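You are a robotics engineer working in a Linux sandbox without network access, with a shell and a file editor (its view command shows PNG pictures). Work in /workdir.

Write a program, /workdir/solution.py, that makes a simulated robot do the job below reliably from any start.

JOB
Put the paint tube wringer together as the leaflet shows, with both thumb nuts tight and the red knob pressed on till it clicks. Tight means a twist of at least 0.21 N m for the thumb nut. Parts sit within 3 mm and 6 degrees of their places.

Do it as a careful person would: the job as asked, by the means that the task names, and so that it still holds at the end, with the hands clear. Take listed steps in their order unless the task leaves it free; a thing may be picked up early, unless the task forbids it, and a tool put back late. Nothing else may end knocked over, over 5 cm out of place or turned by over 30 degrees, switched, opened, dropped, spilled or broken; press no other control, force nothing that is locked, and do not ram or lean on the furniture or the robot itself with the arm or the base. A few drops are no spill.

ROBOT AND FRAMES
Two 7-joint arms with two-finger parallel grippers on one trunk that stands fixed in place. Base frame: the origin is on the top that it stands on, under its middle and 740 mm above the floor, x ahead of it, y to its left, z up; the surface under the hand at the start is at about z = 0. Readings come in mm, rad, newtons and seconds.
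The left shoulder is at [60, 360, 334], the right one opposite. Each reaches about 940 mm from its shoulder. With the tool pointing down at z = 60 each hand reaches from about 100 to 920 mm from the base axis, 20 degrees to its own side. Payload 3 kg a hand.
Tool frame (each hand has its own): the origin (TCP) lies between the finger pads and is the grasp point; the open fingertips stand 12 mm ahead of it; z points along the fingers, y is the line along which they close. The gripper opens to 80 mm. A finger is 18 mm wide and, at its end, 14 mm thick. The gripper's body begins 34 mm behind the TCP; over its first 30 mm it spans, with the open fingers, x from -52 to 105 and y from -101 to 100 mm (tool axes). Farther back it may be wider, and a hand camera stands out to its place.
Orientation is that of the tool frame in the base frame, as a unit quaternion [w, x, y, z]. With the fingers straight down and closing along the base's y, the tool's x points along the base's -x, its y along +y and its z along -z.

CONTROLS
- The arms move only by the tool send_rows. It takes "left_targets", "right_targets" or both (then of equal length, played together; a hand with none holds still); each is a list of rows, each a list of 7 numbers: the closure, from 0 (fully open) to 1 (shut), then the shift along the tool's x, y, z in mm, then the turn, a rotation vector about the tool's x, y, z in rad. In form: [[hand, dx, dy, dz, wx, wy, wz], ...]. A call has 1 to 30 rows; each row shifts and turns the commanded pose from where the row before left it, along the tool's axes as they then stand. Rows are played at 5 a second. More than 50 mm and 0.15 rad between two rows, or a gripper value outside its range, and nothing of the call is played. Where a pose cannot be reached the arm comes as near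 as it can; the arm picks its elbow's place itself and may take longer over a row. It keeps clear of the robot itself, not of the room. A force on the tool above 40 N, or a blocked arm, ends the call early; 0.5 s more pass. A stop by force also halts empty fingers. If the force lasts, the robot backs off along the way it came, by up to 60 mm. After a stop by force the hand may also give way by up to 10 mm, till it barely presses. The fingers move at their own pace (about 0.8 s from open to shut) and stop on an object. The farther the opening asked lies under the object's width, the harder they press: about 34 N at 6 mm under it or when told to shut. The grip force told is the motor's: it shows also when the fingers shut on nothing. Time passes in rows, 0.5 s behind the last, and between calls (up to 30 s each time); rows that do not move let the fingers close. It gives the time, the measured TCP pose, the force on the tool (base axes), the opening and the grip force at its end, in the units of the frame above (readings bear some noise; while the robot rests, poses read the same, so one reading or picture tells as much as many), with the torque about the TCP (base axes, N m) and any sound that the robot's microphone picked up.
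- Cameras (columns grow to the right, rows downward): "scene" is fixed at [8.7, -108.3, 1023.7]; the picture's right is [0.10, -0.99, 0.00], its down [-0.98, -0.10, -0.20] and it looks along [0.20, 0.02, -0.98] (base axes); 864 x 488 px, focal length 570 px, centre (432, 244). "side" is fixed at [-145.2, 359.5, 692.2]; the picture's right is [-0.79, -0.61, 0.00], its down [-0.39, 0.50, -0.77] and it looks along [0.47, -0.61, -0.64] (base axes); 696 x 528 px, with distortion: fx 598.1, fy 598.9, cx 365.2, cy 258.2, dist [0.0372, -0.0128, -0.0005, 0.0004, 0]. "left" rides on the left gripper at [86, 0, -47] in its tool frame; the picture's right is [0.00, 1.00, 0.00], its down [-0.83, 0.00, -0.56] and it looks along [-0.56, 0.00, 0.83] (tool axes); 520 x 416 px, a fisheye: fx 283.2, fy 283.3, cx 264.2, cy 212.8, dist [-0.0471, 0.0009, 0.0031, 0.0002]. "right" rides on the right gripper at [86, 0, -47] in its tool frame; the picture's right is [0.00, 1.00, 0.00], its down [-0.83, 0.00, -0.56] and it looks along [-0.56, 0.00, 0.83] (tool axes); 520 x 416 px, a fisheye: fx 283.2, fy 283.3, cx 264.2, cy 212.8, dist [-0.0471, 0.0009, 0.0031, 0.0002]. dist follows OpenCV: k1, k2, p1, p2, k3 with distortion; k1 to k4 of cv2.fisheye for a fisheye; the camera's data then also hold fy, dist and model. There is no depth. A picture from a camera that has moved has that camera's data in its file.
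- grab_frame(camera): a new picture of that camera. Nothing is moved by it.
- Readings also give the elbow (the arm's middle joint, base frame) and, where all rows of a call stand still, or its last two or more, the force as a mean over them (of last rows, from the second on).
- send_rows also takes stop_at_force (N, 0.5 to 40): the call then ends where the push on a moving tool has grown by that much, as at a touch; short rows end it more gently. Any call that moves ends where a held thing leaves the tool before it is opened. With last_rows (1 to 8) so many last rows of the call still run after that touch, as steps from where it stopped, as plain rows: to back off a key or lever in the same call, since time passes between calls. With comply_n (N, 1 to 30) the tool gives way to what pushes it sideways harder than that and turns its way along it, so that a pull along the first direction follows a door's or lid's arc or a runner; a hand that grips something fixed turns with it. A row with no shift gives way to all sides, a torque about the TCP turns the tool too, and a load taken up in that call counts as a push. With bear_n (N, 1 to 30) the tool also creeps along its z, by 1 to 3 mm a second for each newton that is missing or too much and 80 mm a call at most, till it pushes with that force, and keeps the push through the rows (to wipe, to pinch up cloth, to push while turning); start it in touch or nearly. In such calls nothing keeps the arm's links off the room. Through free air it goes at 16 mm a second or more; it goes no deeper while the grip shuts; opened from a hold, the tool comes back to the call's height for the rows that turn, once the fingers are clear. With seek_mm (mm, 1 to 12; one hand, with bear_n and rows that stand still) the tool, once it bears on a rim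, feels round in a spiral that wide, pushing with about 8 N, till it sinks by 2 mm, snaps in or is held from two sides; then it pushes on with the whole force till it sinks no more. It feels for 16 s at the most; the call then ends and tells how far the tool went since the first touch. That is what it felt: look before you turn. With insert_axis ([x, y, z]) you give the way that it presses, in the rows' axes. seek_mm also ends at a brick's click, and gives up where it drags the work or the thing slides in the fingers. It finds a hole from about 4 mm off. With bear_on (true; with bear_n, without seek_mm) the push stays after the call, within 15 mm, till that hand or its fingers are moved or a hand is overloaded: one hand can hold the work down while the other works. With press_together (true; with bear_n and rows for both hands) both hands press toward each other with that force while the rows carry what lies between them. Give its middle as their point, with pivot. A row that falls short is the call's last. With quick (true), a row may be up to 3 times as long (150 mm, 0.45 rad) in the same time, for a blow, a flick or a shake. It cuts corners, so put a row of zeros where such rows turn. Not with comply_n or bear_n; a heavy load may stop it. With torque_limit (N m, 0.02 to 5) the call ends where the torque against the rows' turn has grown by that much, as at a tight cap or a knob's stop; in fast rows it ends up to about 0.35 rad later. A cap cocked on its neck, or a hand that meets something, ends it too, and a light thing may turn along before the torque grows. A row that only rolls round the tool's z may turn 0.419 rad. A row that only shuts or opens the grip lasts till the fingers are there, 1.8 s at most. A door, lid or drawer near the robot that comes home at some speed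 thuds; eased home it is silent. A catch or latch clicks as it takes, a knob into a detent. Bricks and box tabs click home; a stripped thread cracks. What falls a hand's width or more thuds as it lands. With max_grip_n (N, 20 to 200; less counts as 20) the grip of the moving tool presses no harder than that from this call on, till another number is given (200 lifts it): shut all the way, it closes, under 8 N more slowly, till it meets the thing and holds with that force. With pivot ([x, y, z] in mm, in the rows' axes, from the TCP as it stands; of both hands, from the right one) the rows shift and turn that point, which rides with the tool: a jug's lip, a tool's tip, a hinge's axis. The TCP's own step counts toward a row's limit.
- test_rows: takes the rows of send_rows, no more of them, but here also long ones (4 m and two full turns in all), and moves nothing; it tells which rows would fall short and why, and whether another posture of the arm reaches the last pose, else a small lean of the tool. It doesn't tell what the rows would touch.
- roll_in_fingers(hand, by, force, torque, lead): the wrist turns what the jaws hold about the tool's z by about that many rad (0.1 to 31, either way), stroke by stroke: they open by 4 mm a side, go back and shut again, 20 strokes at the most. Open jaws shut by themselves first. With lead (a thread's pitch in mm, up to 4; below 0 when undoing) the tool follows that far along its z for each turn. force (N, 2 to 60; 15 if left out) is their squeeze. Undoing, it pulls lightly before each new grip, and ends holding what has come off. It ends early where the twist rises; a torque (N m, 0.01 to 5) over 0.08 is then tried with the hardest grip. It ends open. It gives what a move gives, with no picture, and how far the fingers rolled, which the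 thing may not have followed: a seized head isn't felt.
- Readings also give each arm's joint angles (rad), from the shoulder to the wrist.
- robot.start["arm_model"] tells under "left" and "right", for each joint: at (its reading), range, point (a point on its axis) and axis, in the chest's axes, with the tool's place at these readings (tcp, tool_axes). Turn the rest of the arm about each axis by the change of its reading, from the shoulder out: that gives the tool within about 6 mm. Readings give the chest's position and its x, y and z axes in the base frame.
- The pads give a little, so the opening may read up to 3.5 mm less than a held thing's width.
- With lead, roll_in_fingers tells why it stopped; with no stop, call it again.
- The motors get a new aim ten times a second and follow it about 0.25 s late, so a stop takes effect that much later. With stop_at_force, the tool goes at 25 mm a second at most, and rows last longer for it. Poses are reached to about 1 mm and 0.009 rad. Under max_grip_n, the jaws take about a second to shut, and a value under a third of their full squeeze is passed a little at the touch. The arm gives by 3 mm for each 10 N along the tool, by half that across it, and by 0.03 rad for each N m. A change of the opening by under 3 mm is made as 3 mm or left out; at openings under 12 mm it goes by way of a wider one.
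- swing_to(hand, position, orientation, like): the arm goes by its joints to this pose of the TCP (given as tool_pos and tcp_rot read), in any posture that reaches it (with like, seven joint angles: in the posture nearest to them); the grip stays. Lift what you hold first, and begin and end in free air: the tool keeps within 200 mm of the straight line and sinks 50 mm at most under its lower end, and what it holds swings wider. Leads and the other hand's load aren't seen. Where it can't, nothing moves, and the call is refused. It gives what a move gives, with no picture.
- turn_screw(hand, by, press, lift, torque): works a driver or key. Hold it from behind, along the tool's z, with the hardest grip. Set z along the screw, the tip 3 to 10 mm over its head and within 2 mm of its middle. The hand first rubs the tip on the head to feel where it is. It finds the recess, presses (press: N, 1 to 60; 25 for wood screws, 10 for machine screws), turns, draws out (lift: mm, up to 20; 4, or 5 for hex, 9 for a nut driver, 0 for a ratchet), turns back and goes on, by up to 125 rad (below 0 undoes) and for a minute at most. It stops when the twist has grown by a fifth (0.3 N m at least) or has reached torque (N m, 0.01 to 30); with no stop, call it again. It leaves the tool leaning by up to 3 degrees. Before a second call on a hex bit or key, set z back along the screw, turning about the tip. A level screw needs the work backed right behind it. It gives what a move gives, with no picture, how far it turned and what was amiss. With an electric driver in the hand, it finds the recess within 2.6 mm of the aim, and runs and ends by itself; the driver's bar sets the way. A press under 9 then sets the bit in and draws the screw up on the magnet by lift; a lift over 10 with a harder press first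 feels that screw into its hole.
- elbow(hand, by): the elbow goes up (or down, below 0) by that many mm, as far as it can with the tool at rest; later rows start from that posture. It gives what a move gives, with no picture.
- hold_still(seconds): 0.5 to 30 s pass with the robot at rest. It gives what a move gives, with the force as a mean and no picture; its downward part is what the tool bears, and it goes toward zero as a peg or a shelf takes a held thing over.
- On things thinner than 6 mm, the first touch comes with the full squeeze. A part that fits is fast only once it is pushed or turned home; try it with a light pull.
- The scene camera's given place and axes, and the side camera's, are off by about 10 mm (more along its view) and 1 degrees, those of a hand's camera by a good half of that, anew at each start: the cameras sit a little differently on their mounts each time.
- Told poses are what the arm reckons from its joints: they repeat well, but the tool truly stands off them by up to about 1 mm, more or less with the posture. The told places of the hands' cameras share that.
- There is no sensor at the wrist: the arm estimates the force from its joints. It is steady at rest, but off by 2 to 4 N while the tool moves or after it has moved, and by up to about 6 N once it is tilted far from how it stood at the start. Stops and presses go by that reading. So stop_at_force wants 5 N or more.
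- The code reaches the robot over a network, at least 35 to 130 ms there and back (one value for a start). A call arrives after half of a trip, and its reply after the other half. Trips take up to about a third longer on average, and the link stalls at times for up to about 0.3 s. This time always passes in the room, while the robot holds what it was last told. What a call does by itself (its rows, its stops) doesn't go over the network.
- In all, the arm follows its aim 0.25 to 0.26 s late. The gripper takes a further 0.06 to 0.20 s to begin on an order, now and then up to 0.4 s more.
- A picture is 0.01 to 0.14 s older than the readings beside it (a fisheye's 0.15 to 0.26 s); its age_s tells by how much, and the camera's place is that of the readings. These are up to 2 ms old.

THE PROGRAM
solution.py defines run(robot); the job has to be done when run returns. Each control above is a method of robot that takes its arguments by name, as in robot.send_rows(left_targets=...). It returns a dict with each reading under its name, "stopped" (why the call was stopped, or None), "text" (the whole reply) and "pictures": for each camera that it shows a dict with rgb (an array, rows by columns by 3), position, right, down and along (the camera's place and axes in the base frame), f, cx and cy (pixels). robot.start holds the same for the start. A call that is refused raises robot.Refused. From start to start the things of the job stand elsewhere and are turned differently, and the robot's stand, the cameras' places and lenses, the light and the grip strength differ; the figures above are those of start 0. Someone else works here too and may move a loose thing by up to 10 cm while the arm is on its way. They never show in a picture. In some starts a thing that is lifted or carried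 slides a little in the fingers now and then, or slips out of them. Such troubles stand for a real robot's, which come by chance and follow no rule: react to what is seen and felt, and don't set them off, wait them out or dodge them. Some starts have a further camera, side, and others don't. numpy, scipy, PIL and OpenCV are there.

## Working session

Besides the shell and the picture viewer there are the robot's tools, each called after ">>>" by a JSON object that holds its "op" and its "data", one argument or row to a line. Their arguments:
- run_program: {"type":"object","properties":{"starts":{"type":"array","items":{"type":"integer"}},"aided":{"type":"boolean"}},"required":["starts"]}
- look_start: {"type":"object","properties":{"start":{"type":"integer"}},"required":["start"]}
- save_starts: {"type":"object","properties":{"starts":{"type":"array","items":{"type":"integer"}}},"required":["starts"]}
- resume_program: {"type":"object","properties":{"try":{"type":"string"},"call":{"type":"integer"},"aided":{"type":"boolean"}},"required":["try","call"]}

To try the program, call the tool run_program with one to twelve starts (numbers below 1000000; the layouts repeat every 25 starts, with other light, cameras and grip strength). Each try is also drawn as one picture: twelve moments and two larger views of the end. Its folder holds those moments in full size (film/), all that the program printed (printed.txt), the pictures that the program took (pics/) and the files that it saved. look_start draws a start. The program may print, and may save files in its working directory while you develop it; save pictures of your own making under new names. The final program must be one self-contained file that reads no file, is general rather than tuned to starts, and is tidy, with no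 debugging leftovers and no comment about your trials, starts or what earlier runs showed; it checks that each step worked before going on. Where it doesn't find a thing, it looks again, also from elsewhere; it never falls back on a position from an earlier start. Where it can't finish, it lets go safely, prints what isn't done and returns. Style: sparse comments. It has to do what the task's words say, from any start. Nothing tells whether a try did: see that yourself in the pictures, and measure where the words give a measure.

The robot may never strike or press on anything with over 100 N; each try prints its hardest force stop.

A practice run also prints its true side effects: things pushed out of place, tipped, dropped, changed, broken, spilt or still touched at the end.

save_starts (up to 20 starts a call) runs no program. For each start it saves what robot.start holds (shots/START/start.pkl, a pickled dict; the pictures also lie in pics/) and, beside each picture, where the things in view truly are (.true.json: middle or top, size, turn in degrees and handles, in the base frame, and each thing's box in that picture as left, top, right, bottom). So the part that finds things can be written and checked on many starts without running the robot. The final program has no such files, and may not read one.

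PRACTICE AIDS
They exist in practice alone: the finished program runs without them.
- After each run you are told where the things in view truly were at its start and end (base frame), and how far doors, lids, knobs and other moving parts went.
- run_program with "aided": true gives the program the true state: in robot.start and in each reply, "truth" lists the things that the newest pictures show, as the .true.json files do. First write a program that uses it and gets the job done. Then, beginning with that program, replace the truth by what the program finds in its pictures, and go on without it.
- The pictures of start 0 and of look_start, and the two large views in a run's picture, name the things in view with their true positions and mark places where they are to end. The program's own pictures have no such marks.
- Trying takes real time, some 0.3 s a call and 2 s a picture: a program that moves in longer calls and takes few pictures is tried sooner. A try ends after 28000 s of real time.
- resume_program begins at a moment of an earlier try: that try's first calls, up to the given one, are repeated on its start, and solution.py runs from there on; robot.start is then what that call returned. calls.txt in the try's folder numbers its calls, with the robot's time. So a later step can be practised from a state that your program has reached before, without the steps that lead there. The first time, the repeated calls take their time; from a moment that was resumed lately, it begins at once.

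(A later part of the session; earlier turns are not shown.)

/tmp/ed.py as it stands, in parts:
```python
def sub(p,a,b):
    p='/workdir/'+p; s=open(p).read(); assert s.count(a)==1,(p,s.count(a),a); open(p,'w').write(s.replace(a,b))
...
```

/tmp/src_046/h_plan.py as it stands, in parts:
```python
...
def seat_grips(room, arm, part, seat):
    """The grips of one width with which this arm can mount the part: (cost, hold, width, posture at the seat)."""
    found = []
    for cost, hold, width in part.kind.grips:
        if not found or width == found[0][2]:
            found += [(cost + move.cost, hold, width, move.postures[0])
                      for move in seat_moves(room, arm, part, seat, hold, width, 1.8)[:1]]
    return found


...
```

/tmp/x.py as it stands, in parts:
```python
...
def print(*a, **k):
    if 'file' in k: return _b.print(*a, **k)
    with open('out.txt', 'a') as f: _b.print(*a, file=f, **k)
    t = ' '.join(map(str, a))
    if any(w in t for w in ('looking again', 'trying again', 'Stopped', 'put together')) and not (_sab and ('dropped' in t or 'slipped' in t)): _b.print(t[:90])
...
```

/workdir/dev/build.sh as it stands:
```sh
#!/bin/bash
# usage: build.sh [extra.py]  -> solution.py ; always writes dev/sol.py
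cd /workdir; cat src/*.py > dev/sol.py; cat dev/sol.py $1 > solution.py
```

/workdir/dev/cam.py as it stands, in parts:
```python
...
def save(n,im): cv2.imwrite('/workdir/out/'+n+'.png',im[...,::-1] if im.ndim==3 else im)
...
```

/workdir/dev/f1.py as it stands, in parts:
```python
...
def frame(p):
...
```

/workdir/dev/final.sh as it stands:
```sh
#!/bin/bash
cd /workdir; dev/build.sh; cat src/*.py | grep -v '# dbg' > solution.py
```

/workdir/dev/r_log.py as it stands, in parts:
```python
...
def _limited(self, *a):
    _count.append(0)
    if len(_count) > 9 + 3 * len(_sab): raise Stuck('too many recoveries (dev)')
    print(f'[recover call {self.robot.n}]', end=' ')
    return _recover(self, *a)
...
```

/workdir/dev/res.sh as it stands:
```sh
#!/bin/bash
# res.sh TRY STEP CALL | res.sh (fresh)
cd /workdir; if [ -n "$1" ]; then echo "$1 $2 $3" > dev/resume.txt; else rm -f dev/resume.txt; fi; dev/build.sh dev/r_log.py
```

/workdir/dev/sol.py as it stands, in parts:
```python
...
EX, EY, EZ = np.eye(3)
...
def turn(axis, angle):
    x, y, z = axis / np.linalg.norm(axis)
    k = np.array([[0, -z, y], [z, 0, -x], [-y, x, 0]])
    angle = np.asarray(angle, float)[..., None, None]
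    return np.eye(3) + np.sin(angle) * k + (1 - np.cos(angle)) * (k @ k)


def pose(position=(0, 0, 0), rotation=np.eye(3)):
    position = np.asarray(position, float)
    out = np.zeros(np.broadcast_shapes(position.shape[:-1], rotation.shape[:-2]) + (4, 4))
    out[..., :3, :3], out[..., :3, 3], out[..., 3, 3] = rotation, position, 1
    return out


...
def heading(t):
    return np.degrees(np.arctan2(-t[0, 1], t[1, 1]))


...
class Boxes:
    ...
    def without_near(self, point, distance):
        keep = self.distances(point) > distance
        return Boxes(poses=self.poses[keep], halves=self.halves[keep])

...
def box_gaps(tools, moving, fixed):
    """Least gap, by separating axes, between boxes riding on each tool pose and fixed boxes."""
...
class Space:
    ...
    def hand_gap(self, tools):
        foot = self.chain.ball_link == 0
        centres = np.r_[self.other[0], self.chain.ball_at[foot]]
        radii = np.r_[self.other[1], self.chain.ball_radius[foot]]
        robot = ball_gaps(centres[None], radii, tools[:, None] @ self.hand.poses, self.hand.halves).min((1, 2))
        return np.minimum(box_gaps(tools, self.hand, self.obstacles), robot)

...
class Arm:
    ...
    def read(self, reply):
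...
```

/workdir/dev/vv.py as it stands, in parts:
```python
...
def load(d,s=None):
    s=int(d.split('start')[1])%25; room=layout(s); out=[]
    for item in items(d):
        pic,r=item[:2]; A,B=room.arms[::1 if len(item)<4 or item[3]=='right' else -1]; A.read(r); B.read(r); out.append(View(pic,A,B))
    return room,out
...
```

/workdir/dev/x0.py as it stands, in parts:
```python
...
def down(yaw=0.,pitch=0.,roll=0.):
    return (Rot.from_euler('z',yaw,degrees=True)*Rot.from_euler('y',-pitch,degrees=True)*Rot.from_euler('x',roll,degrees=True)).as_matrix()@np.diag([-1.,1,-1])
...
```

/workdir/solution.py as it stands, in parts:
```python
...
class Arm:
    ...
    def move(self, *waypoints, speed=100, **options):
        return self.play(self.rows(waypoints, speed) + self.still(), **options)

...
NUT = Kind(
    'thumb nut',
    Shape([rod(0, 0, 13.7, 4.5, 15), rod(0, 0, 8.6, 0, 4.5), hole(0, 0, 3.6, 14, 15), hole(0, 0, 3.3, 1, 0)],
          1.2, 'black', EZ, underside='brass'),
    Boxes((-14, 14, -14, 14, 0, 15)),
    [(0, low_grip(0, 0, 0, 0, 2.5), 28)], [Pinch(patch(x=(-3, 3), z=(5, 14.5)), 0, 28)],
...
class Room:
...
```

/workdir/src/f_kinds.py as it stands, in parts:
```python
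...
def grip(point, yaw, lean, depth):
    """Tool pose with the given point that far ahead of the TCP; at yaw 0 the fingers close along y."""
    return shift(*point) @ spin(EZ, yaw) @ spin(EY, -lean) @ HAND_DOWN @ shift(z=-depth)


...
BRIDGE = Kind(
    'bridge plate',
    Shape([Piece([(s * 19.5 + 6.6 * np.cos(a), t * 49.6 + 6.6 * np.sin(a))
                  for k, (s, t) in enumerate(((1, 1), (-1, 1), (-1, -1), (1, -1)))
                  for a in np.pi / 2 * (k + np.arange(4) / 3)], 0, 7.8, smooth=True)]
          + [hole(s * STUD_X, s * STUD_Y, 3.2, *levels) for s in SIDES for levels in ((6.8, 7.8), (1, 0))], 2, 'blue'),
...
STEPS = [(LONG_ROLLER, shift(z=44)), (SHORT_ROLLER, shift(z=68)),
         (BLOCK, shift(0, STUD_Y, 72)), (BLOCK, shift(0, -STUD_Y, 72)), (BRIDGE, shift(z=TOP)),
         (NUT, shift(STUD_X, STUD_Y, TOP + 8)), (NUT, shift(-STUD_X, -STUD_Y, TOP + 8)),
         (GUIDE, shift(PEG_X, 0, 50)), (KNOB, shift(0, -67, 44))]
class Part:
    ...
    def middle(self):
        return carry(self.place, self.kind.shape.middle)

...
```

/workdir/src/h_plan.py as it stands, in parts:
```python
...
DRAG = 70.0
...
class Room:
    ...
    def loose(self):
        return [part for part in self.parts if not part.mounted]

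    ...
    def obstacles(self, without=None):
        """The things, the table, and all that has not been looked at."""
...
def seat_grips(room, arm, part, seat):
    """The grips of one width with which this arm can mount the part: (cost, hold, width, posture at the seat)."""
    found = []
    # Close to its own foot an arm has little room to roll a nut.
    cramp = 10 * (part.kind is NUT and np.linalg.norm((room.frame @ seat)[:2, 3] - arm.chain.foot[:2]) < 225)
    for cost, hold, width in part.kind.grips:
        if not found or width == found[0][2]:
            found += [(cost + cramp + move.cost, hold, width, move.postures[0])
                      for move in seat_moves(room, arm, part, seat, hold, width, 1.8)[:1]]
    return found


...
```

```bash
cd /workdir; for s in 96 246 5030; do echo == $s; grep -B1 "passed its limit" runs/060_start$s/log.txt | sed -E 's/right_(moment|elbow|finger_force|tcp_rot)[^|]*\|//g; s/^([0-9]+ [a-z_]+) .*(.{60})$/\1 \2/' | cut -c1-330; done; for s in 96 121 246; do grep -E "thumb nut (left|right)" runs/060_start$s/out.txt | grep -o -E "thumb nut (left|right).*" | tr '\n' ';'; echo; done; grep -A200 "step 5" runs/060_start296/out.txt | grep -v -E "examined|roll:|above|down:" | cut -c1-170 | head -50
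```

```text
== 96
531 roll_in_fingers {'hand': 'right', 'by': 31, 'lead': 1.0, 'torque': 0.25} 
    clock: 1081.0 | right_tool_pos: [276.8, -354.4, 117.4] |  right_wrist_force: [-0.7, -5.0, 1.1] |  right_gripper_width: 27.4 |  right_joint angles: [-1.609, -0.515, 1.379, 2.896, -2.136, -0.579, -0.562] |  stops so far: 1, the hardest at 41 N | stopped: the force on the tool passed its limit at 41 N (the readings are from aft
--
575 roll_in_fingers {'hand': 'right', 'by': 31, 'lead': 1.0, 'torque': 0.25} 
    clock: 1246.0 | right_tool_pos: [238.6, -448.6, 119.1] |  right_wrist_force: [-0.4, 6.9, -0.1] |  right_gripper_width: 27.4 |  right_joint angles: [-2.042, -0.522, 1.318, 2.932, -2.168, -0.588, 0.916] |  stops so far: 3, the hardest at 41 N | stopped: the force on the tool passed its limit at 41 N (the readings are from afte
== 246
584 roll_in_fingers {'hand': 'right', 'by': 31, 'lead': 1.0, 'torque': 0.25} 
    clock: 1095.9 | right_tool_pos: [276.6, -358.8, 120.4] |  right_wrist_force: [4.2, 3.0, 0.5] |  right_gripper_width: 27.2 |  right_joint angles: [-1.606, -0.503, 1.332, 2.909, -2.128, -0.579, 0.354] |  stops so far: 3, the hardest at 42 N | stopped: the force on the tool passed its limit at 42 N (the readings are from after 
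== 5030
359 roll_in_fingers {'hand': 'right', 'by': 1.2, 'force': 60, 'torque': 0.42} 
    clock: 709.5 | right_tool_pos: [327.3, -205.0, 114.2] |  right_wrist_force: [0.0, 0.6, 1.1] |  right_gripper_width: 27.4 |  right_joint angles: [2.566, 0.534, -1.751, 2.922, 1.068, 0.611, -1.066] |  stops so far: 1, the hardest at 40 N | stopped: the force on the tool passed its limit at 40 N (the readings are from after the
thumb nut right shift 13.3 at 124.6;thumb nut right shift 12.0 at 857.8;thumb nut right direct 17.9 at 892.7;thumb nut right direct 18.5 at 1133.7;
thumb nut right shift 13.7 at 118.8;thumb nut right shift 12.6 at 718.1;thumb nut right direct 18.0 at 758.5;thumb nut right direct 18.5 at 1016.2;
thumb nut right shift 13.3 at 122.0;thumb nut right shift 12.2 at 902.2;thumb nut right direct 17.9 at 936.2;thumb nut right direct 18.3 at 1197.8;
[step 5 call 500 cpu 227] thumb nut right shift 12.6 at 827.4
the right arm was stopped: stopped (right hand): the held thing left the tool; the commanded pose is now the measured one; looking again
[recover call 524] #73 #74 #75 thumb nut [(0.86, 52.0, -618.0), (0.65, 57.0, -621.0), (0.59, 55.0, -619.0)]
thumb nut right direct 17.9 at 916.1
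the thumb nut slipped out of the fingers; looking again
[recover call 571] #81 #82 #83 thumb nut [(0.89, 400.0, -145.0), (0.75, 400.0, -145.0), (0.64, 398.0, -141.0)]
thumb nut right shift 11.4 at 991.6
#89   in hand: 0.87/0.87 [-0.6 -0.1  0.3] [ 0.3 -0.7 -0. ]  put down [-0.5 -0.4 -0.1] [ 400. -144.    0.]
#90   lies: 0.80 [ 0.01 -0.21 -0.    0.    0.   -0.  ]
thumb nut right direct 17.8 at 1040.9
#93   in hand: 0.86/0.87 [-0.2  0.1  1.2] [0.3 0.1 0. ]  frame: 0.63 [-0.2 -0.3  0.2]
#94   in hand: 0.89/0.89 [-0.6  0.2  1.5] [ 0.4 -0.2 -0. ]  frame: 0.65 [-0.3 -0.2  0.3]
  touch: [-0.3  0.2  5.9] [ 1.4 -0.6 -0.3]
[step 6 call 676 cpu 268] thumb nut right shift 39.5 at 1272.7
R #97   in hand: 0.93/0.92 [-0.1 -0.3  0.2] [ 0.5  1.3 -0.3]  put down [ 0.5 -0.7 -0.1] [ 125. -644.   14.]
#98   lies: 0.75 [ 0.02 -5.37 -3.   -0.01  0.   -0.  ]
the thumb nut may not lie as it was put down; looking again
[recover call 708] #99 #100 #101 thumb nut [(0.84, 121.0, -641.0), (0.57, 120.0, -639.0), (0.5, 115.0, -641.0)]
thumb nut right shift 28.7 at 1364.8
#107   in hand: 0.85/0.88 [-0.1  1.1  0.2] [-0.8 -0.3  0.6]  put down [ 0.3 -0.1  0.4] [ 125. -644.    0.]
#108   lies: 0.81 [-4.04  0.34 -0.01  0.    0.    0.  ]
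the thumb nut may not lie as it was put down; looking again
[recover call 772] #109 #110 #111 thumb nut [(0.96, 130.0, -641.0), (0.75, 130.0, -641.0), (0.63, 132.0, -646.0)]
thumb nut right shift 11.6 at 1475.1
#117   in hand: 0.91/0.92 [-0.7  0.4  0.1] [-0.2 -0.9  0. ]  put down [0.2 0.4 0.2] [ 125. -644.    0.]
#118   lies: 0.78 [ 0.16  0.68 -0.   -0.   -0.   -0.  ]
thumb nut right direct 18.2 at 1517.2
< thud @862> the right arm was stopped: stopped (right hand): the held thing left the tool; the commanded pose is now the measured one; trying again
the thumb nut slipped out of the fingers; looking again
[recover call 862] #121 #122 #123 thumb nut [(0.8, 274.0, -499.0), (0.64, 271.0, -503.0), (0.72, 320.0, -261.0)]
thumb nut right shift 40.1 at 1641.5
the thumb nut slipped out of the fingers; looking again
[recover call 923] #129 #130 #131 thumb nut [(0.92, 275.0, -508.0), (0.6, 278.0, -513.0), (0.55, 364.0, -569.0)]
thumb nut right shift 38.6 at 1729.7
#136 #137   in hand: 0.90/0.92 [-0.7  0.3 -0.4] [-0.   0.9  0. ]  put down [ 0.1 -0.3 -0.2] [ 225. -594.   14.]
#138   lies: 0.89 [ 0.06 -3.06 -2.94 -0.    0.    0.  ]
the thumb nut may not lie as it was put down; looking again
Stopped, since too many recoveries (dev). Not done: thumb nut, tube guide, red knob
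```

```bash
cd /workdir; python3 - <<'EOF'
import sys; sys.path.insert(0,'/tmp')
from ed import *
sub('src/h_plan.py', """    # Close to its own foot an arm has little room to roll a nut.
    cramp = 10 * (part.kind is NUT and np.linalg.norm((room.frame @ seat)[:2, 3] - arm.chain.foot[:2]) < 225)
""", "")
sub('src/h_plan.py', "cost + cramp + move.cost", "cost + move.cost")
sub('dev/r_log.py', "len(_count) > 9 + 3", "len(_count) > 30 + 3")
EOF
diff -r /tmp/src_046 src | grep -c '^[<>]'; dev/final.sh; cp solution.py /tmp/final_v2.py; python3 /tmp/unused.py; awk 'length>120' solution.py | wc -l; grep -B3 -A4 "held thing left" runs/060_start121/out.txt | cut -c1-150; grep -B2 -A3 "was blocked" runs/060_start5024/out.txt | cut -c1-150 | head -12; grep -B2 -A3 "met something" runs/060_start5023/out.txt | cut -c1-150
```

```text
23
unused def run
0
[step 3 call 208 cpu 94] brass block right shift 14.9 at 340.9
#29   above: 0.83 [-0.04 -0.29  0.03  0.   -0.    0.02]
#30   down: 0.95 [-0.14 -0.66  0.88  0.   -0.01 -0.01]
the right arm was stopped: stopped (right hand): the held thing left the tool; the commanded pose is now the measured one; looking again
[recover call 236] #31 #32 #33 brass block [(0.76, 280.0, -124.0), (0.75, 281.0, -124.0), (0.67, 280.0, -124.0)]
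#34 #35 #36   examined [0.66, 0.85, 0.7, 0.58, 0.54, 0.6]
brass block right shift 27.8 at 473.2
#37   above: 0.94 [-0.01 -0.29  0.1   0.01 -0.    0.  ]
#38   down: 0.89 [ 1.03 -0.1   0.8  -0.01  0.    0.01]
R the right arm was stopped: stopped (right hand): the held thing left the tool; the commanded pose is now the measured one; looking again
[recover call 282] #39 #40 #41 brass block [(0.81, 274.0, -113.0), (0.76, 275.0, -113.0), (0.73, 274.0, -113.0)]
#42 #43 #44   examined [0.8, 0.64, 0.58, 0.55, 0.48, 0.59]
brass block right direct 6.2 at 593.4
#45   above: 0.87 [ 0.51 -0.27 -0.   -0.    0.    0.  ]
#57   above: 0.94 [ 2.23  0.72  0.11  0.    0.   -0.  ]
#58   down: 0.86 [-0.   -0.06  1.04  0.   -0.   -0.  ]
the right arm was stopped: stopped (right hand): the arm was blocked (arm near the robot's body); the commanded pose is now the measured one; trying a
#59   in hand: 0.90/0.91 [-0.4 -0.4  0.1] [-0.1  0.2  0.3]#60   in hand: 0.89/0.88 [-0.1 -0.7 -0.2] [0.  0.8 0.1]  frame: 0.00 [-0.  0.  0.]
#61   frame: 0.96 [0.4 0.5 1. ]
  in: True [ 0.6 -0.   0. ] [ 0.  -0.2  0.7]
#56   down: 0.86 [ 0.12 -0.1   0.34 -0.    0.   -0.  ]
  [no way] True   [no way] True #57   in hand: 0.89/0.86 [ 0.2  0.6 -0.1] [-0.2  0.4 -0.6]  frame: 0.00 [ 0.  0. -0.]
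the right hand met something on its way; trying again
#58   in hand: 0.90/0.85 [-0.   0.7 -0.3] [ 0.   1.4 -0.1]#59   in hand: 0.87/0.81 [ 0.1  0.7 -0.3] [ 0.1  1.6 -0.2]  frame: 0.00 [ 0.  0. -0.]
#60   frame: 0.99 [-0.1 -0.1  0.9]
  in: True [ 0.1  0.  -0. ] [-2.8 -4.   8.5]
```

```bash
cd /workdir; dev/res.sh
```

```text
(no output)
```

>>> {"op": "run_program", "data": {
  "starts": [296,6000,6002,6004,6006,6008,6010,6012,6014,6016,6018,6021],
  "aided": true
}}

```text
start 296: the program ran to its end; ended at 1300 s after 640 calls; force stops 1, the hardest at 40 N; side effects: none; picture: runs/061_start296/film.png
truly, at the start (base frame, mm): long axle roller middle [213.0, -277.0, 24.0], turned -21.0 degrees; short axle roller middle [164.0, -248.0, 24.0], turned -21.0 degrees; brass pressure block middle [141.0, -155.0, 9.0], turned 84.0 degrees; brass pressure block middle [355.0, -338.0, 9.0], turned 43.0 degrees; bridge plate middle [241.0, -649.0, 4.0], turned -110.0 degrees; tube guide middle [341.0, -578.0, 8.0], turned 168.0 degrees; thumb nut middle [39.0, -603.0, 8.0], turned 166.0 degrees; thumb nut middle [331.0, -384.0, 8.0], turned -4.0 degrees; red hand knob middle [306.0, -228.0, 29.0], turned 86.0 degrees; wringer leaflet middle [495.0, -486.0, 133.0], turned -89.0 degrees; wheel chock middle [307.0, -215.0, 12.0], turned -94.0 degrees
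truly, at the end (base frame, mm): long axle roller middle [260.0, -409.0, 44.0], turned 0.0 degrees; short axle roller middle [260.0, -400.0, 67.0], turned 180.0 degrees; brass pressure block middle [260.0, -355.0, 81.0], turned -90.0 degrees; brass pressure block middle [260.0, -445.0, 81.0], turned 90.0 degrees; bridge plate middle [260.0, -400.0, 95.0], turned -90.0 degrees; tube guide middle [217.0, -400.0, 58.0], turned 90.0 degrees; thumb nut middle [243.0, -445.0, 106.0], turned -155.0 degrees; thumb nut middle [277.0, -355.0, 106.0], turned 141.0 degrees; red hand knob middle [259.0, -466.0, 44.0], turned 179.0 degrees; wringer leaflet middle [495.0, -486.0, 133.0], turned -89.0 degrees; mold board middle [260.0, 530.0, 45.0], turned -90.0 degrees
the right arm found no way; trying again
the right arm was stopped: stopped (right hand): the held thing left the tool; the command
the tube guide slipped out of the fingers; looking again
The wringer is put together.

start 6000: the program ran to its end; ended at 1143 s after 570 calls; force stops 0; side effects: none; picture: runs/061_start6000/film.png
truly, at the start (base frame, mm): long axle roller middle [159.0, -7.0, 24.0], turned 14.0 degrees; short axle roller middle [103.0, -12.0, 24.0], turned 14.0 degrees; brass pressure block middle [270.0, -48.0, 9.0], turned -101.0 degrees; brass pressure block middle [119.0, -491.0, 9.0], turned -95.0 degrees; bridge plate middle [265.0, -318.0, 4.0], turned -62.0 degrees; tube guide middle [134.0, -217.0, 8.0], turned 179.0 degrees; thumb nut middle [376.0, -203.0, 8.0], turned 109.0 degrees; thumb nut middle [419.0, -491.0, 8.0], turned -48.0 degrees; red hand knob middle [397.0, -75.0, 29.0], turned 119.0 degrees; wringer leaflet middle [568.0, -96.0, 133.0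], turned -89.0 degrees; wheel chock middle [391.0, -63.0, 12.0], turned -61.0 degrees
truly, at the end (base frame, mm): long axle roller middle [310.0, -159.0, 44.0], turned 0.0 degrees; short axle roller middle [310.0, -150.0, 67.0], turned -180.0 degrees; brass pressure block middle [310.0, -105.0, 81.0], turned -90.0 degrees; brass pressure block middle [310.0, -194.0, 81.0], turned 90.0 degrees; bridge plate middle [309.0, -150.0, 95.0], turned -90.0 degrees; tube guide middle [267.0, -150.0, 58.0], turned -90.0 degrees; thumb nut middle [293.0, -195.0, 106.0], turned 74.0 degrees; thumb nut middle [327.0, -105.0, 106.0], turned 159.0 degrees; red hand knob middle [309.0, -216.0, 44.0], turned 179.0 degrees; pink mold half middle [306.0, 608.0, 13.0], turned -87.0 degrees; wooden wedge middle [255.0, 528.0, 8.0], turned -87.0 degrees; blue mold half middle [216.0, 608.0, 10.0], turned -87.0 degrees; pressure plate middle [399.0, 555.0, 5.0], turned -92.0 degrees; wooden wedge middle [255.0, 484.0, 8.0], turned -94.0 degrees
The wringer is put together.

start 6002: the program ran to its end; ended at 1088 s after 535 calls; force stops 0; side effects: none; picture: runs/061_start6002/film.png
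truly, at the start (base frame, mm): long axle roller middle [147.0, -140.0, 24.0], turned -4.0 degrees; short axle roller middle [92.0, -127.0, 24.0], turned -4.0 degrees; brass pressure block middle [300.0, -120.0, 9.0], turned -53.0 degrees; brass pressure block middle [300.0, -489.0, 9.0], turned -82.0 degrees; bridge plate middle [375.0, -446.0, 4.0], turned -103.0 degrees; tube guide middle [377.0, -605.0, 8.0], turned -170.0 degrees; thumb nut middle [370.0, -285.0, 8.0], turned -160.0 degrees; thumb nut middle [257.0, -341.0, 8.0], turned -86.0 degrees; red hand knob middle [342.0, -42.0, 29.0], turned 91.0 degrees; wringer leaflet middle [546.0, -292.0, 133.0], turned -85.0 degrees; wheel chock middle [342.0, -29.0, 12.0], turned -89.0 degrees
truly, at the end (base frame, mm): long axle roller middle [310.0, -259.0, 44.0], turned 0.0 degrees; short axle roller middle [310.0, -250.0, 68.0], turned 0.0 degrees; brass pressure block middle [310.0, -295.0, 81.0], turned 90.0 degrees; brass pressure block middle [310.0, -205.0, 81.0], turned -90.0 degrees; bridge plate middle [311.0, -249.0, 95.0], turned -90.0 degrees; tube guide middle [267.0, -250.0, 58.0], turned 90.0 degrees; thumb nut middle [327.0, -205.0, 106.0], turned 91.0 degrees; thumb nut middle [293.0, -295.0, 106.0], turned -149.0 degrees; red hand knob middle [310.0, -316.0, 44.0], turned 177.0 degrees; pink mold half middle [306.0, 508.0, 13.0], turned -87.0 degrees; blue mold half middle [216.0, 508.0, 10.0], turned -87.0 degrees; pressure plate middle [399.0, 455.0, 5.0], turned -92.0 degrees; wooden wedge middle [255.0, 428.0, 8.0], turned -87.0 degrees
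The wringer is put together.

start 6004: the program ran to its end; ended at 1141 s after 505 calls; force stops 0; side effects: none; picture: runs/061_start6004/film.png
truly, at the start (base frame, mm): long axle roller middle [196.0, -173.0, 24.0], turned 33.0 degrees; short axle roller middle [144.0, -196.0, 24.0], turned 33.0 degrees; brass pressure block middle [391.0, -554.0, 9.0], turned 71.0 degrees; brass pressure block middle [49.0, -524.0, 9.0], turned -97.0 degrees; bridge plate middle [245.0, -569.0, 4.0], turned -128.0 degrees; tube guide middle [75.0, -760.0, 8.0], turned -52.0 degrees; thumb nut middle [219.0, -699.0, 8.0], turned 62.0 degrees; thumb nut middle [82.0, -634.0, 8.0], turned 104.0 degrees; red hand knob middle [403.0, -140.0, 29.0], turned 81.0 degrees; wheel chock middle [405.0, -127.0, 12.0], turned -99.0 degrees
truly, at the end (base frame, mm): long axle roller middle [310.0, -359.0, 44.0], turned 1.0 degrees; short axle roller middle [310.0, -350.0, 67.0], turned -180.0 degrees; brass pressure block middle [310.0, -305.0, 81.0], turned 90.0 degrees; brass pressure block middle [310.0, -395.0, 81.0], turned 90.0 degrees; bridge plate middle [311.0, -350.0, 95.0], turned -90.0 degrees; tube guide middle [267.0, -349.0, 58.0], turned 90.0 degrees; thumb nut middle [327.0, -305.0, 106.0], turned -4.0 degrees; thumb nut middle [293.0, -395.0, 106.0], turned 143.0 degrees; red hand knob middle [311.0, -416.0, 44.0], turned 1.0 degrees; mold board middle [310.0, 580.0, 45.0], turned -90.0 degrees; wringer leaflet middle [544.0, -453.0, 133.0], turned -92.0 degrees; pink mold half middle [306.0, 408.0, 13.0], turned -87.0 degrees
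The wringer is put together.

start 6006: the program ran to its end; ended at 1158 s after 583 calls; force stops 0; side effects: none; picture: runs/061_start6006/film.png
truly, at the start (base frame, mm): long axle roller middle [206.0, -208.0, 24.0], turned 22.0 degrees; short axle roller middle [151.0, -221.0, 24.0], turned 22.0 degrees; brass pressure block middle [278.0, -471.0, 9.0], turned -88.0 degrees; brass pressure block middle [363.0, -263.0, 9.0], turned 167.0 degrees; bridge plate middle [206.0, -557.0, 4.0], turned -80.0 degrees; tube guide middle [339.0, -646.0, 8.0], turned 135.0 degrees; thumb nut middle [202.0, -715.0, 8.0], turned -100.0 degrees; thumb nut middle [191.0, -408.0, 8.0], turned 143.0 degrees; red hand knob middle [356.0, -133.0, 29.0], turned 125.0 degrees; wringer leaflet middle [537.0, -313.0, 133.0], turned -90.0 degrees; wheel chock middle [349.0, -123.0, 12.0], turned -55.0 degrees
truly, at the end (base frame, mm): long axle roller middle [310.0, -359.0, 44.0], turned -1.0 degrees; short axle roller middle [310.0, -350.0, 67.0], turned 180.0 degrees; brass pressure block middle [310.0, -395.0, 81.0], turned -90.0 degrees; brass pressure block middle [310.0, -305.0, 81.0], turned 90.0 degrees; bridge plate middle [310.0, -351.0, 95.0], turned -90.0 degrees; tube guide middle [267.0, -350.0, 58.0], turned -90.0 degrees; thumb nut middle [327.0, -305.0, 106.0], turned 26.0 degrees; thumb nut middle [293.0, -395.0, 106.0], turned 77.0 degrees; red hand knob middle [310.0, -416.0, 44.0], turned 179.0 degrees; pink mold half middle [306.0, 408.0, 13.0], turned -87.0 degrees
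The wringer is put together.

start 6008: the program ran to its end; ended at 1197 s after 610 calls; force stops 0; side effects: none; picture: runs/061_start6008/film.png
truly, at the start (base frame, mm): long axle roller middle [241.0, -11.0, 24.0], turned 30.0 degrees; short axle roller middle [188.0, -32.0, 24.0], turned 30.0 degrees; brass pressure block middle [247.0, -372.0, 9.0], turned -83.0 degrees; brass pressure block middle [247.0, -157.0, 9.0], turned -2.0 degrees; bridge plate middle [210.0, -471.0, 4.0], turned -96.0 degrees; tube guide middle [401.0, -280.0, 8.0], turned 178.0 degrees; thumb nut middle [142.0, -223.0, 8.0], turned -171.0 degrees; thumb nut middle [199.0, -648.0, 8.0], turned 152.0 degrees; red hand knob middle [362.0, -133.0, 29.0], turned 100.0 degrees; wringer leaflet middle [588.0, -313.0, 133.0], turned -87.0 degrees; wheel chock middle [360.0, -120.0, 12.0], turned -80.0 degrees
truly, at the end (base frame, mm): long axle roller middle [310.0, -259.0, 44.0], turned 0.0 degrees; short axle roller middle [310.0, -249.0, 68.0], turned 180.0 degrees; brass pressure block middle [310.0, -295.0, 81.0], turned -90.0 degrees; brass pressure block middle [310.0, -205.0, 81.0], turned -90.0 degrees; bridge plate middle [310.0, -249.0, 95.0], turned -90.0 degrees; tube guide middle [267.0, -249.0, 58.0], turned -90.0 degrees; thumb nut middle [293.0, -295.0, 106.0], turned -117.0 degrees; thumb nut middle [327.0, -205.0, 106.0], turned -110.0 degrees; red hand knob middle [310.0, -316.0, 44.0], turned 180.0 degrees; pressure plate middle [399.0, 455.0, 5.0], turned -92.0 degrees
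the brass block is not between the fingers; looking again
The wringer is put together.

start 6010: the program ran to its end; ended at 1049 s after 500 calls; force stops 0; side effects: none; picture: runs/061_start6010/film.png
truly, at the start (base frame, mm): long axle roller middle [184.0, -133.0, 24.0], turned -35.0 degrees; short axle roller middle [144.0, -93.0, 24.0], turned -35.0 degrees; brass pressure block middle [418.0, -176.0, 9.0], turned -140.0 degrees; brass pressure block middle [328.0, -341.0, 9.0], turned -156.0 degrees; bridge plate middle [281.0, -483.0, 4.0], turned -73.0 degrees; tube guide middle [321.0, -618.0, 8.0], turned 12.0 degrees; thumb nut middle [233.0, -338.0, 8.0], turned 89.0 degrees; thumb nut middle [192.0, -397.0, 8.0], turned -138.0 degrees; red hand knob middle [376.0, -26.0, 29.0], turned 109.0 degrees; wringer leaflet middle [597.0, -260.0, 133.0], turned -96.0 degrees; wheel chock middle [371.0, -14.0, 12.0], turned -71.0 degrees
truly, at the end (base frame, mm): long axle roller middle [310.0, -259.0, 44.0], turned 0.0 degrees; short axle roller middle [310.0, -250.0, 68.0], turned 180.0 degrees; brass pressure block middle [310.0, -205.0, 81.0], turned -90.0 degrees; brass pressure block middle [310.0, -295.0, 81.0], turned -90.0 degrees; bridge plate middle [310.0, -250.0, 95.0], turned 90.0 degrees; tube guide middle [268.0, -250.0, 58.0], turned -90.0 degrees; thumb nut middle [293.0, -295.0, 106.0], turned 153.0 degrees; thumb nut middle [327.0, -205.0, 106.0], turned -15.0 degrees; red hand knob middle [311.0, -316.0, 44.0], turned -180.0 degrees; pink mold half middle [306.0, 508.0, 13.0], turned -87.0 degrees; mold board middle [310.0, 680.0, 45.0], turned -90.0 degrees; blue mold half middle [216.0, 508.0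, 10.0], turned -87.0 degrees; pressure plate middle [399.0, 455.0, 5.0], turned -92.0 degrees; wooden wedge middle [255.0, 428.0, 8.0], turned -87.0 degrees
The wringer is put together.

start 6012: the program ran to its end; ended at 2722 s after 1255 calls; force stops 0; side effects: none; picture: runs/061_start6012/film.png
truly, at the start (base frame, mm): long axle roller middle [271.0, -219.0, 24.0], turned -3.0 degrees; short axle roller middle [215.0, -207.0, 24.0], turned -3.0 degrees; brass pressure block middle [157.0, -613.0, 9.0], turned -60.0 degrees; brass pressure block middle [173.0, -290.0, 9.0], turned 152.0 degrees; bridge plate middle [333.0, -563.0, 4.0], turned -87.0 degrees; tube guide middle [405.0, -408.0, 8.0], turned -131.0 degrees; thumb nut middle [215.0, -648.0, 8.0], turned -25.0 degrees; thumb nut middle [252.0, -806.0, 8.0], turned 164.0 degrees; red hand knob middle [263.0, -111.0, 29.0], turned 82.0 degrees; wringer leaflet middle [577.0, -292.0, 133.0], turned -90.0 degrees
truly, at the end (base frame, mm): long axle roller middle [310.0, -359.0, 44.0], turned 0.0 degrees; short axle roller middle [310.0, -350.0, 67.0], turned 0.0 degrees; brass pressure block middle [310.0, -305.0, 81.0], turned 90.0 degrees; brass pressure block middle [310.0, -395.0, 81.0], turned -89.0 degrees; bridge plate middle [311.0, -349.0, 95.0], turned -90.0 degrees; tube guide middle [267.0, -350.0, 58.0], turned -90.0 degrees; thumb nut middle [327.0, -305.0, 106.0], turned -119.0 degrees; thumb nut middle [293.0, -395.0, 106.0], turned 101.0 degrees; red hand knob middle [310.0, -416.0, 44.0], turned 180.0 degrees
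the right arm was stopped: stopped (right hand): the held thing left the tool; the command
the bridge plate slipped out of the fingers; looking again
the right arm found no way; looking again
the bridge plate slipped out of the fingers; looking again
the bridge plate slipped out of the fingers; looking again
the right arm found no way; looking again
the bridge plate slipped out of the fingers; looking again
the right arm was stopped: stopped (right hand): the held thing left the tool; the command
the right arm found no way; looking again
the bridge plate may not lie as it was put down; looking again
the bridge plate may not lie as it was put down; looking again
the right arm was stopped: stopped (right hand): the held thing left the tool; the command
the thumb nut slipped out of the fingers; looking again
the thumb nut may not lie as it was put down; looking again
the thumb nut may not lie as it was put down; looking again
The wringer is put together.

start 6014: the program ran to its end; ended at 1106 s after 465 calls; force stops 0; side effects: none; picture: runs/061_start6014/film.png
truly, at the start (base frame, mm): long axle roller middle [231.0, -30.0, 24.0], turned -3.0 degrees; short axle roller middle [176.0, -17.0, 24.0], turned -3.0 degrees; brass pressure block middle [386.0, -154.0, 9.0], turned 172.0 degrees; brass pressure block middle [210.0, -393.0, 9.0], turned -121.0 degrees; bridge plate middle [394.0, -438.0, 4.0], turned -89.0 degrees; tube guide middle [191.0, -232.0, 8.0], turned -49.0 degrees; thumb nut middle [303.0, -506.0, 8.0], turned 160.0 degrees; thumb nut middle [309.0, -584.0, 8.0], turned 51.0 degrees; red hand knob middle [415.0, -44.0, 29.0], turned 60.0 degrees; wheel chock middle [421.0, -33.0, 12.0], turned -120.0 degrees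; wringer leaflet middle [587.0, -339.0, 133.0], turned -84.0 degrees
truly, at the end (base frame, mm): long axle roller middle [310.0, -259.0, 44.0], turned 0.0 degrees; short axle roller middle [310.0, -249.0, 67.0], turned 0.0 degrees; brass pressure block middle [310.0, -295.0, 81.0], turned -90.0 degrees; brass pressure block middle [310.0, -205.0, 81.0], turned 90.0 degrees; bridge plate middle [309.0, -250.0, 95.0], turned -90.0 degrees; tube guide middle [267.0, -250.0, 58.0], turned -91.0 degrees; thumb nut middle [293.0, -295.0, 106.0], turned -162.0 degrees; thumb nut middle [327.0, -205.0, 106.0], turned 108.0 degrees; red hand knob middle [310.0, -316.0, 44.0], turned 1.0 degrees; pink mold half middle [306.0, 508.0, 13.0], turned -87.0 degrees; mold board middle [310.0, 680.0, 45.0], turned -90.0 degrees; blue mold half middle [216.0, 508.0, 10.0], turned -87.0 degrees; pressure plate middle [399.0, 455.0, 5.0], turned -92.0 degrees; wooden wedge middle [255.0, 428.0, 8.0], turned -87.0 degrees
The wringer is put together.

start 6016: the program ran to its end; ended at 1158 s after 564 calls; force stops 0; side effects: none; picture: runs/061_start6016/film.png
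truly, at the start (base frame, mm): long axle roller middle [266.0, -135.0, 24.0], turned -11.0 degrees; short axle roller middle [213.0, -115.0, 24.0], turned -11.0 degrees; brass pressure block middle [289.0, -443.0, 9.0], turned -7.0 degrees; brass pressure block middle [292.0, -253.0, 9.0], turned -139.0 degrees; bridge plate middle [290.0, -591.0, 4.0], turned -78.0 degrees; tube guide middle [406.0, -278.0, 8.0], turned -114.0 degrees; thumb nut middle [380.0, -483.0, 8.0], turned 132.0 degrees; thumb nut middle [169.0, -439.0, 8.0], turned 116.0 degrees; red hand knob middle [363.0, -141.0, 29.0], turned 120.0 degrees; wringer leaflet middle [584.0, -254.0, 133.0], turned -96.0 degrees; wheel chock middle [356.0, -129.0, 12.0], turned -60.0 degrees
truly, at the end (base frame, mm): long axle roller middle [310.0, -359.0, 44.0], turned 0.0 degrees; short axle roller middle [310.0, -350.0, 67.0], turned -180.0 degrees; brass pressure block middle [310.0, -305.0, 81.0], turned 90.0 degrees; brass pressure block middle [310.0, -395.0, 81.0], turned -90.0 degrees; bridge plate middle [310.0, -350.0, 95.0], turned 90.0 degrees; tube guide middle [267.0, -350.0, 58.0], turned 90.0 degrees; thumb nut middle [327.0, -305.0, 106.0], turned -113.0 degrees; thumb nut middle [293.0, -395.0, 106.0], turned -92.0 degrees; red hand knob middle [311.0, -416.0, 44.0], turned 179.0 degrees; mold board middle [310.0, 580.0, 45.0], turned -90.0 degrees; pink mold half middle [306.0, 408.0, 13.0], turned -87.0 degrees
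the right arm was stopped: stopped (right hand): the held thing left the tool; the command
the thumb nut slipped out of the fingers; looking again
The wringer is put together.

start 6018: the program ran to its end; ended at 1131 s after 525 calls; force stops 0; side effects: none; picture: runs/061_start6018/film.png
truly, at the start (base frame, mm): long axle roller middle [216.0, -140.0, 24.0], turned -17.0 degrees; short axle roller middle [165.0, -115.0, 24.0], turned -17.0 degrees; brass pressure block middle [170.0, -562.0, 9.0], turned 50.0 degrees; brass pressure block middle [107.0, -251.0, 9.0], turned 176.0 degrees; bridge plate middle [359.0, -397.0, 4.0], turned -60.0 degrees; tube guide middle [396.0, -235.0, 8.0], turned 36.0 degrees; thumb nut middle [319.0, -600.0, 8.0], turned -151.0 degrees; thumb nut middle [332.0, -549.0, 8.0], turned -174.0 degrees; red hand knob middle [378.0, -55.0, 29.0], turned 127.0 degrees; wringer leaflet middle [585.0, -253.0, 133.0], turned -83.0 degrees; wheel chock middle [370.0, -45.0, 12.0], turned -53.0 degrees
truly, at the end (base frame, mm): long axle roller middle [310.0, -259.0, 44.0], turned 0.0 degrees; short axle roller middle [310.0, -250.0, 68.0], turned 180.0 degrees; brass pressure block middle [310.0, -295.0, 81.0], turned 90.0 degrees; bridge plate middle [311.0, -250.0, 95.0], turned 90.0 degrees; tube guide middle [267.0, -250.0, 58.0], turned 90.0 degrees; thumb nut middle [293.0, -295.0, 106.0], turned -40.0 degrees; thumb nut middle [327.0, -205.0, 106.0], turned -117.0 degrees; red hand knob middle [310.0, -316.0, 44.0], turned 179.0 degrees; blue mold half middle [216.0, 508.0, 10.0], turned -87.0 degrees; wooden wedge middle [255.0, 428.0, 8.0], turned -87.0 degrees
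The wringer is put together.

start 6021: the program ran to its end; ended at 1503 s after 905 calls; force stops 0; side effects: none; picture: runs/061_start6021/film.png
truly, at the start (base frame, mm): long axle roller middle [213.0, -277.0, 24.0], turned -21.0 degrees; short axle roller middle [164.0, -248.0, 24.0], turned -21.0 degrees; brass pressure block middle [141.0, -155.0, 9.0], turned 84.0 degrees; brass pressure block middle [355.0, -338.0, 9.0], turned 43.0 degrees; bridge plate middle [241.0, -649.0, 4.0], turned -110.0 degrees; tube guide middle [341.0, -578.0, 8.0], turned 168.0 degrees; thumb nut middle [39.0, -603.0, 8.0], turned 166.0 degrees; thumb nut middle [331.0, -384.0, 8.0], turned -4.0 degrees; red hand knob middle [306.0, -228.0, 29.0], turned 86.0 degrees; wringer leaflet middle [495.0, -486.0, 133.0], turned -89.0 degrees; wheel chock middle [307.0, -215.0, 12.0], turned -94.0 degrees
truly, at the end (base frame, mm): long axle roller middle [260.0, -410.0, 44.0], turned -180.0 degrees; short axle roller middle [260.0, -401.0, 68.0], turned 0.0 degrees; brass pressure block middle [260.0, -355.0, 81.0], turned -89.0 degrees; brass pressure block middle [260.0, -445.0, 81.0], turned -90.0 degrees; bridge plate middle [335.0, -418.0, 4.0], turned -88.0 degrees; tube guide middle [341.0, -578.0, 8.0], turned 168.0 degrees; thumb nut middle [39.0, -603.0, 8.0], turned 166.0 degrees; thumb nut middle [251.0, -121.0, 8.0], turned 25.0 degrees; red hand knob middle [306.0, -228.0, 29.0], turned 86.0 degrees; wringer leaflet middle [495.0, -486.0, 133.0], turned -89.0 degrees; mold board middle [260.0, 530.0, 45.0], turned -90.0 degrees
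the short roller does not go in; trying again
the short roller does not go in; trying again
the right arm was stopped: stopped (right hand): the held thing left the tool; the command
the bridge plate slipped out of the fingers; looking again
no hand can get at the bridge plate; looking again
no hand can get at the bridge plate; looking again
no hand can get at the bridge plate; looking again
no hand can get at the bridge plate; looking again
no hand can get at the bridge plate; looking again
no hand can get at the bridge plate; looking again
no hand can get at the bridge plate; looking again
no hand can get at the bridge plate; looking again
no hand can get at the bridge plate; looking again
no hand can get at the bridge plate; looking again
no hand can get at the bridge plate; looking again
no hand can get at the bridge plate; looking again
no hand can get at the bridge plate; looking again
no hand can get at the bridge plate; looking again
no hand can get at the bridge plate; looking again
no hand can get at the bridge plate; looking again
no hand can get at the bridge plate; looking again
no hand can get at the bridge plate; looking again
Stopped, since the bridge plate could not be mounted. Not done: bridge plate, thumb nut, t
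```

```bash
cd /workdir; grep -A16 "step 4" runs/061_start6021/out.txt | cut -c1-150; grep -n "BRIDGE = " -A14 src/f_kinds.py; grep -n "DRAG\b" src/*.py | head -2; grep -n "FRAME_BOXES =" -A5 src/e_shapes.py; sed -n 80,110p dev/r_log.py; ls runs/061_start6021/film
```

```text
[step 4 call 339 cpu 83] bridge plate right shift 13.9 at 598.1
#44   above: 0.93 [ 0.23 -0.25  0.15 -0.    0.   -0.  ]
#45   down: 0.92 [-0.37  0.05  0.82 -0.   -0.    0.  ]
#46   in hand: 0.96/0.96 [0.1 0.4 0.4] [-0.1  0.  -0.2]  put down [-0.7  0.1 -0.1] [ 200. -621.    0.]
#47   lies: 0.96 [ 0.93  0.44  0.19 -0.    0.   -0.01]
bridge plate right direct 5.7 at 632.3
#48   above: 0.97 [-0.23 -0.63 -0.02 -0.    0.    0.  ]
#49   down: 0.94 [-0.2   0.39  0.59  0.   -0.   -0.  ]
  [no way] False   [no way] False < thud @395> the right arm was stopped: stopped (right hand): the held thing left the tool; the commanded pose is no
the bridge plate slipped out of the fingers; looking again
[recover call 395] #50   seated: 0.35 1 [-0.1 -0.7 -1.6] 8.8
#51 #52 #53   seated: 0.38 4 [ 0.3  1.2 -1.7] 4.4
#54 #55 #56 bridge plate [(0.86, 335.0, -418.0), (0.8, 335.0, -418.0), (0.48, 278.0, -378.0)]
#57 #58 #59   examined [0.91, 0.34, 0.85]
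no hand can get at the bridge plate; looking again
[recover call 444] #60 #61 #62 no hand can get at the bridge plate; looking again
[recover call 471] #63 #64 #65 no hand can get at the bridge plate; looking again
98:BRIDGE = Kind(
99-    'bridge plate',
100-    Shape([Piece([(s * 19.5 + 6.6 * np.cos(a), t * 49.6 + 6.6 * np.sin(a))
101-                  for k, (s, t) in enumerate(((1, 1), (-1, 1), (-1, -1), (1, -1)))
102-                  for a in np.pi / 2 * (k + np.arange(4) / 3)], 0, 7.8, smooth=True)]
103-          + [hole(s * STUD_X, s * STUD_Y, 3.2, *levels) for s in SIDES for levels in ((6.8, 7.8), (1, 0))], 2, 'blue'),
104-    Boxes((-26, 26, -56, 56, 0, 8)),
105-    [(2 * cost + abs(y) / 10, low_grip(0, y, 90, lean, 1.3), 52) for y in (0, 15, -15) for cost, lean in leans(30)],
106-    [Pinch(patch(y=(-45, 45), z=(0, 8)), 90, 52)],
107-    HALF_TURNS, HALF_TURNS, [(0, [shift(z=36), shift(z=23), shift()])],
108-    [UPRIGHT, (1, spin(EX, 90)), (2, spin(EX, 180))])
109-NUT = Kind(
110-    'thumb nut',
111-    Shape([rod(0, 0, 13.7, 4.5, 15), rod(0, 0, 8.6, 0, 4.5), hole(0, 0, 3.6, 14, 15), hole(0, 0, 3.3, 1, 0)],
112-          1.2, 'black', EZ, underside='brass'),
src/h_plan.py:3:DRAG = 70.0
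src/h_plan.py:235:        gaps = box_gaps(pose(np.outer(np.linspace(0, DRAG, 6), way)) @ part.place, kind.boxes, things)
124:FRAME_BOXES = Boxes(
125-    (-72, 45, -75, 75, 0, 8.5), (-11, 11, 50, 54, 30, 57),
126-    *[(x - 4, x + 4, s * 60, s * 68, 8, 10.5) for x in (-62.4, 33.8) for s in SIDES],
127-    *[span for s in SIDES for span in (
128-        (-26, -4.5, s * 40, s * 50, 0, TOP), (4.5, 26, s * 40, s * 50, 0, TOP), (-5, 5, s * 40, s * 50, 0, 40),
129-        (s * STUD_X - 3, s * STUD_X + 3, s * 42, s * 48, TOP, STUD_TOP + 1),
    spy = _Spy(robot)
    if not _os.path.exists('/workdir/dev/resume.txt'): return _run(spy)
    d, i, n, *first = open('/workdir/dev/resume.txt').read().split(); spy.n = int(n)
    with open(f'/workdir/runs/{d}/state{i}.pkl', 'rb') as f:
        u = _U(f); u.spy = spy; job = u.load()
    for p in job.room.parts: p.__dict__.setdefault('lift', LIFT * EZ)
    job.pause()
    try:
        for kind, seat in STEPS[int((first or [i])[0]):int(first[1]) if len(first) > 1 else None]: job.step(kind, seat)
    except Stuck as e: print('Stopped', e)
    job.park(job.right)
00_0s.png
01_34s.png
02_100s.png
03_170s.png
04_241s.png
05_358s.png
06_511s.png
07_700s.png
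08_917s.png
09_1136s.png
10_1327s.png
11_1503s.png
```

```bash
cd /workdir; python3 - <<'EOF'
import pickle
from PIL import Image
vs=[]
with open('runs/061_start6021/views.pkl','rb') as f:
    while True:
        try: vs.append(pickle.load(f)[0]['rgb'])
        except EOFError: break
o=Image.new('RGB',(1040,416))
for i,k in enumerate((-1,-3)): o.paste(Image.fromarray(vs[k]),(520*i,0))
o.save('/tmp/v.png')
EOF
```

```text
(no output)
```

View /tmp/v.png

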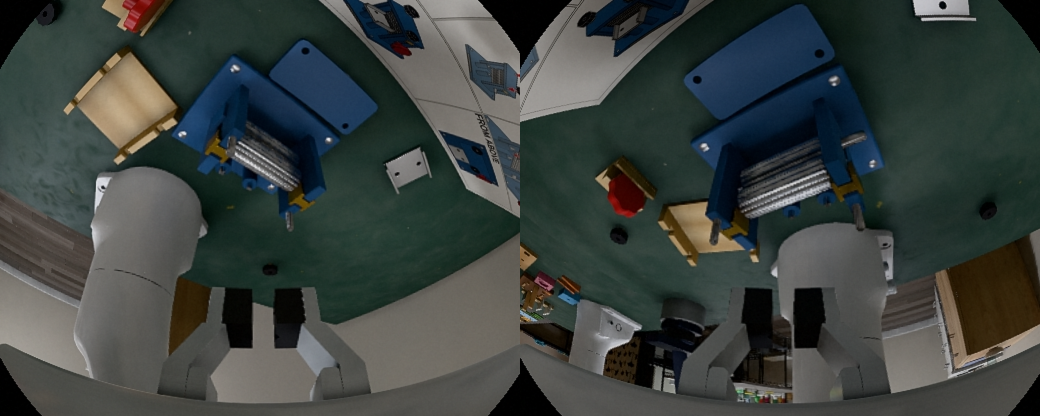

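```bash
cd /workdir; cat > dev/load.py <<'EOF'
"""job = load(run_dir, step): the job as pickled at that step, with parts and arm as in the last logged view."""
import pickle, glob, numpy as np
exec(''.join(open(f).read() for f in sorted(glob.glob('/workdir/src/*.py'))))
KINDS = {k.name: k for k, _ in STEPS}
class U(pickle.Unpickler):
    def persistent_load(self, i): return None if i == 'robot' else globals()[i[2:]] if i.startswith('C:') else KINDS[i]
def load(run, step, view=-1):
    job = U(open(f'/workdir/runs/{run}/state{step}.pkl', 'rb')).load()
    vs = []
    with open(f'/workdir/runs/{run}/views.pkl', 'rb') as f:
        while True:
            try: vs.append(pickle.load(f)[1:])
            except EOFError: break
    if view is not None:
        reply, truth, side, state = vs[view]
        job.room.parts = []
        for name, place, mounted in state['parts']:
            p = Part(KINDS[name], place); p.mounted = mounted; job.room.parts.append(p)
        for arm in job.room.arms: arm.read(reply)
    job.room.surveyed = True
    return job
np.set_printoptions(suppress=True, precision=2, linewidth=160)
EOF
cat > /tmp/t1.py <<'EOF'
exec(open('/workdir/dev/load.py').read())
job = load('061_start6021', 4); room = job.room
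part = [p for p in room.loose() if p.kind is BRIDGE][0]
print(part.middle, heading(part.place), room.leaflet[:3,3], heading(room.leaflet), room.frame[:3,3])
kind, things = part.kind, room.obstacles(part).without_near(part.middle * [1, 1, 0] - 10 * EZ, 1)
top = np.r_[part.middle[:2], 8]
space = room.space(job.right, 0, part)
for a in range(0,360,20):
    way = turn(EZ, np.radians(a)) @ EX
    gaps = box_gaps(pose(np.outer(np.linspace(0, DRAG, 6), way)) @ part.place, kind.boxes, things)
    ok = gaps.min() > min(gaps[0], 0) - 1
    tools=np.array([grip(top - 4 * way, yaw, lean, 12) for yaw, lean in product(range(0, 360, 30), (0, 15, -15, 30, -30))])
    print(a, gaps, ok, space.hand_gap(tools).max().round(1))
EOF
python3 /tmp/t1.py; grep -n "def grip" -A6 src/*.py
```

```text
[ 334.93 -417.82    3.15] 2.4106840942012826 [ 398.04 -487.68    4.9 ] 1.1391461892950467 [ 259.82 -399.97   -0.02]
0 [ 1.88 15.88  6.47 -5.5  -6.57 -6.63] False 6.0
20 [ 1.88 15.05  7.96 -4.39 -6.57 -6.63] False 5.8
40 [ 1.88 12.63 12.66  1.76 -6.32 -6.59] False 5.3
60 [ 1.88  8.92 15.96 12.74  5.5  -1.74] False 4.3
80 [ 1.88  4.36  6.83  9.42 12.43 15.44] True 3.6
100 [ 1.88 -0.51 -2.89 -5.15 -7.   -7.62] False 3.6
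120 [ 1.88 -5.08 -7.73 -7.72 -7.66 -7.6 ] False 3.5
140 [ 1.88 -7.73 -7.71 -7.69 -7.67 -7.61] False 2.6
160 [ 1.88 -7.72 -7.69 -7.66 -7.63 -7.6 ] False 1.4
180 [ 1.88 -7.72 -7.68 -7.65 -7.61 -7.58] False 0.1
200 [ 1.88 -7.71 -7.68 -7.64 -7.61 -7.57] False -0.7
220 [ 1.88 -7.72 -7.69 -7.65 -7.62 -7.59] False -0.1
240 [ 1.88 -5.16 -7.7  -7.67 -7.65 -7.62] False 0.8
260 [ 1.88 -0.59 -3.07 -5.54 -7.69 -7.67] False 1.9
280 [ 1.88  4.27  6.66  9.04 11.43  3.08] True 3.1
300 [ 1.88  8.84 15.81 14.19  7.43  0.67] True 4.2
320 [ 1.88 12.58 13.37  2.83 -5.58 -6.54] False 5.2
340 [ 1.88 15.02  8.35 -4.09 -6.55 -6.6 ] False 5.8
src/f_kinds.py:3:def grip(point, yaw, lean, depth):
src/f_kinds.py-4-    """Tool pose with the given point that far ahead of the TCP; at yaw 0 the fingers close along y."""
src/f_kinds.py-5-    return shift(*point) @ spin(EZ, yaw) @ spin(EY, -lean) @ HAND_DOWN @ shift(z=-depth)
src/f_kinds.py-6-
src/f_kinds.py-7-
src/f_kinds.py-8-def low_grip(x, y, yaw, lean, tip):
src/f_kinds.py-9-    """A grip whose fingertips end at the given height."""
```

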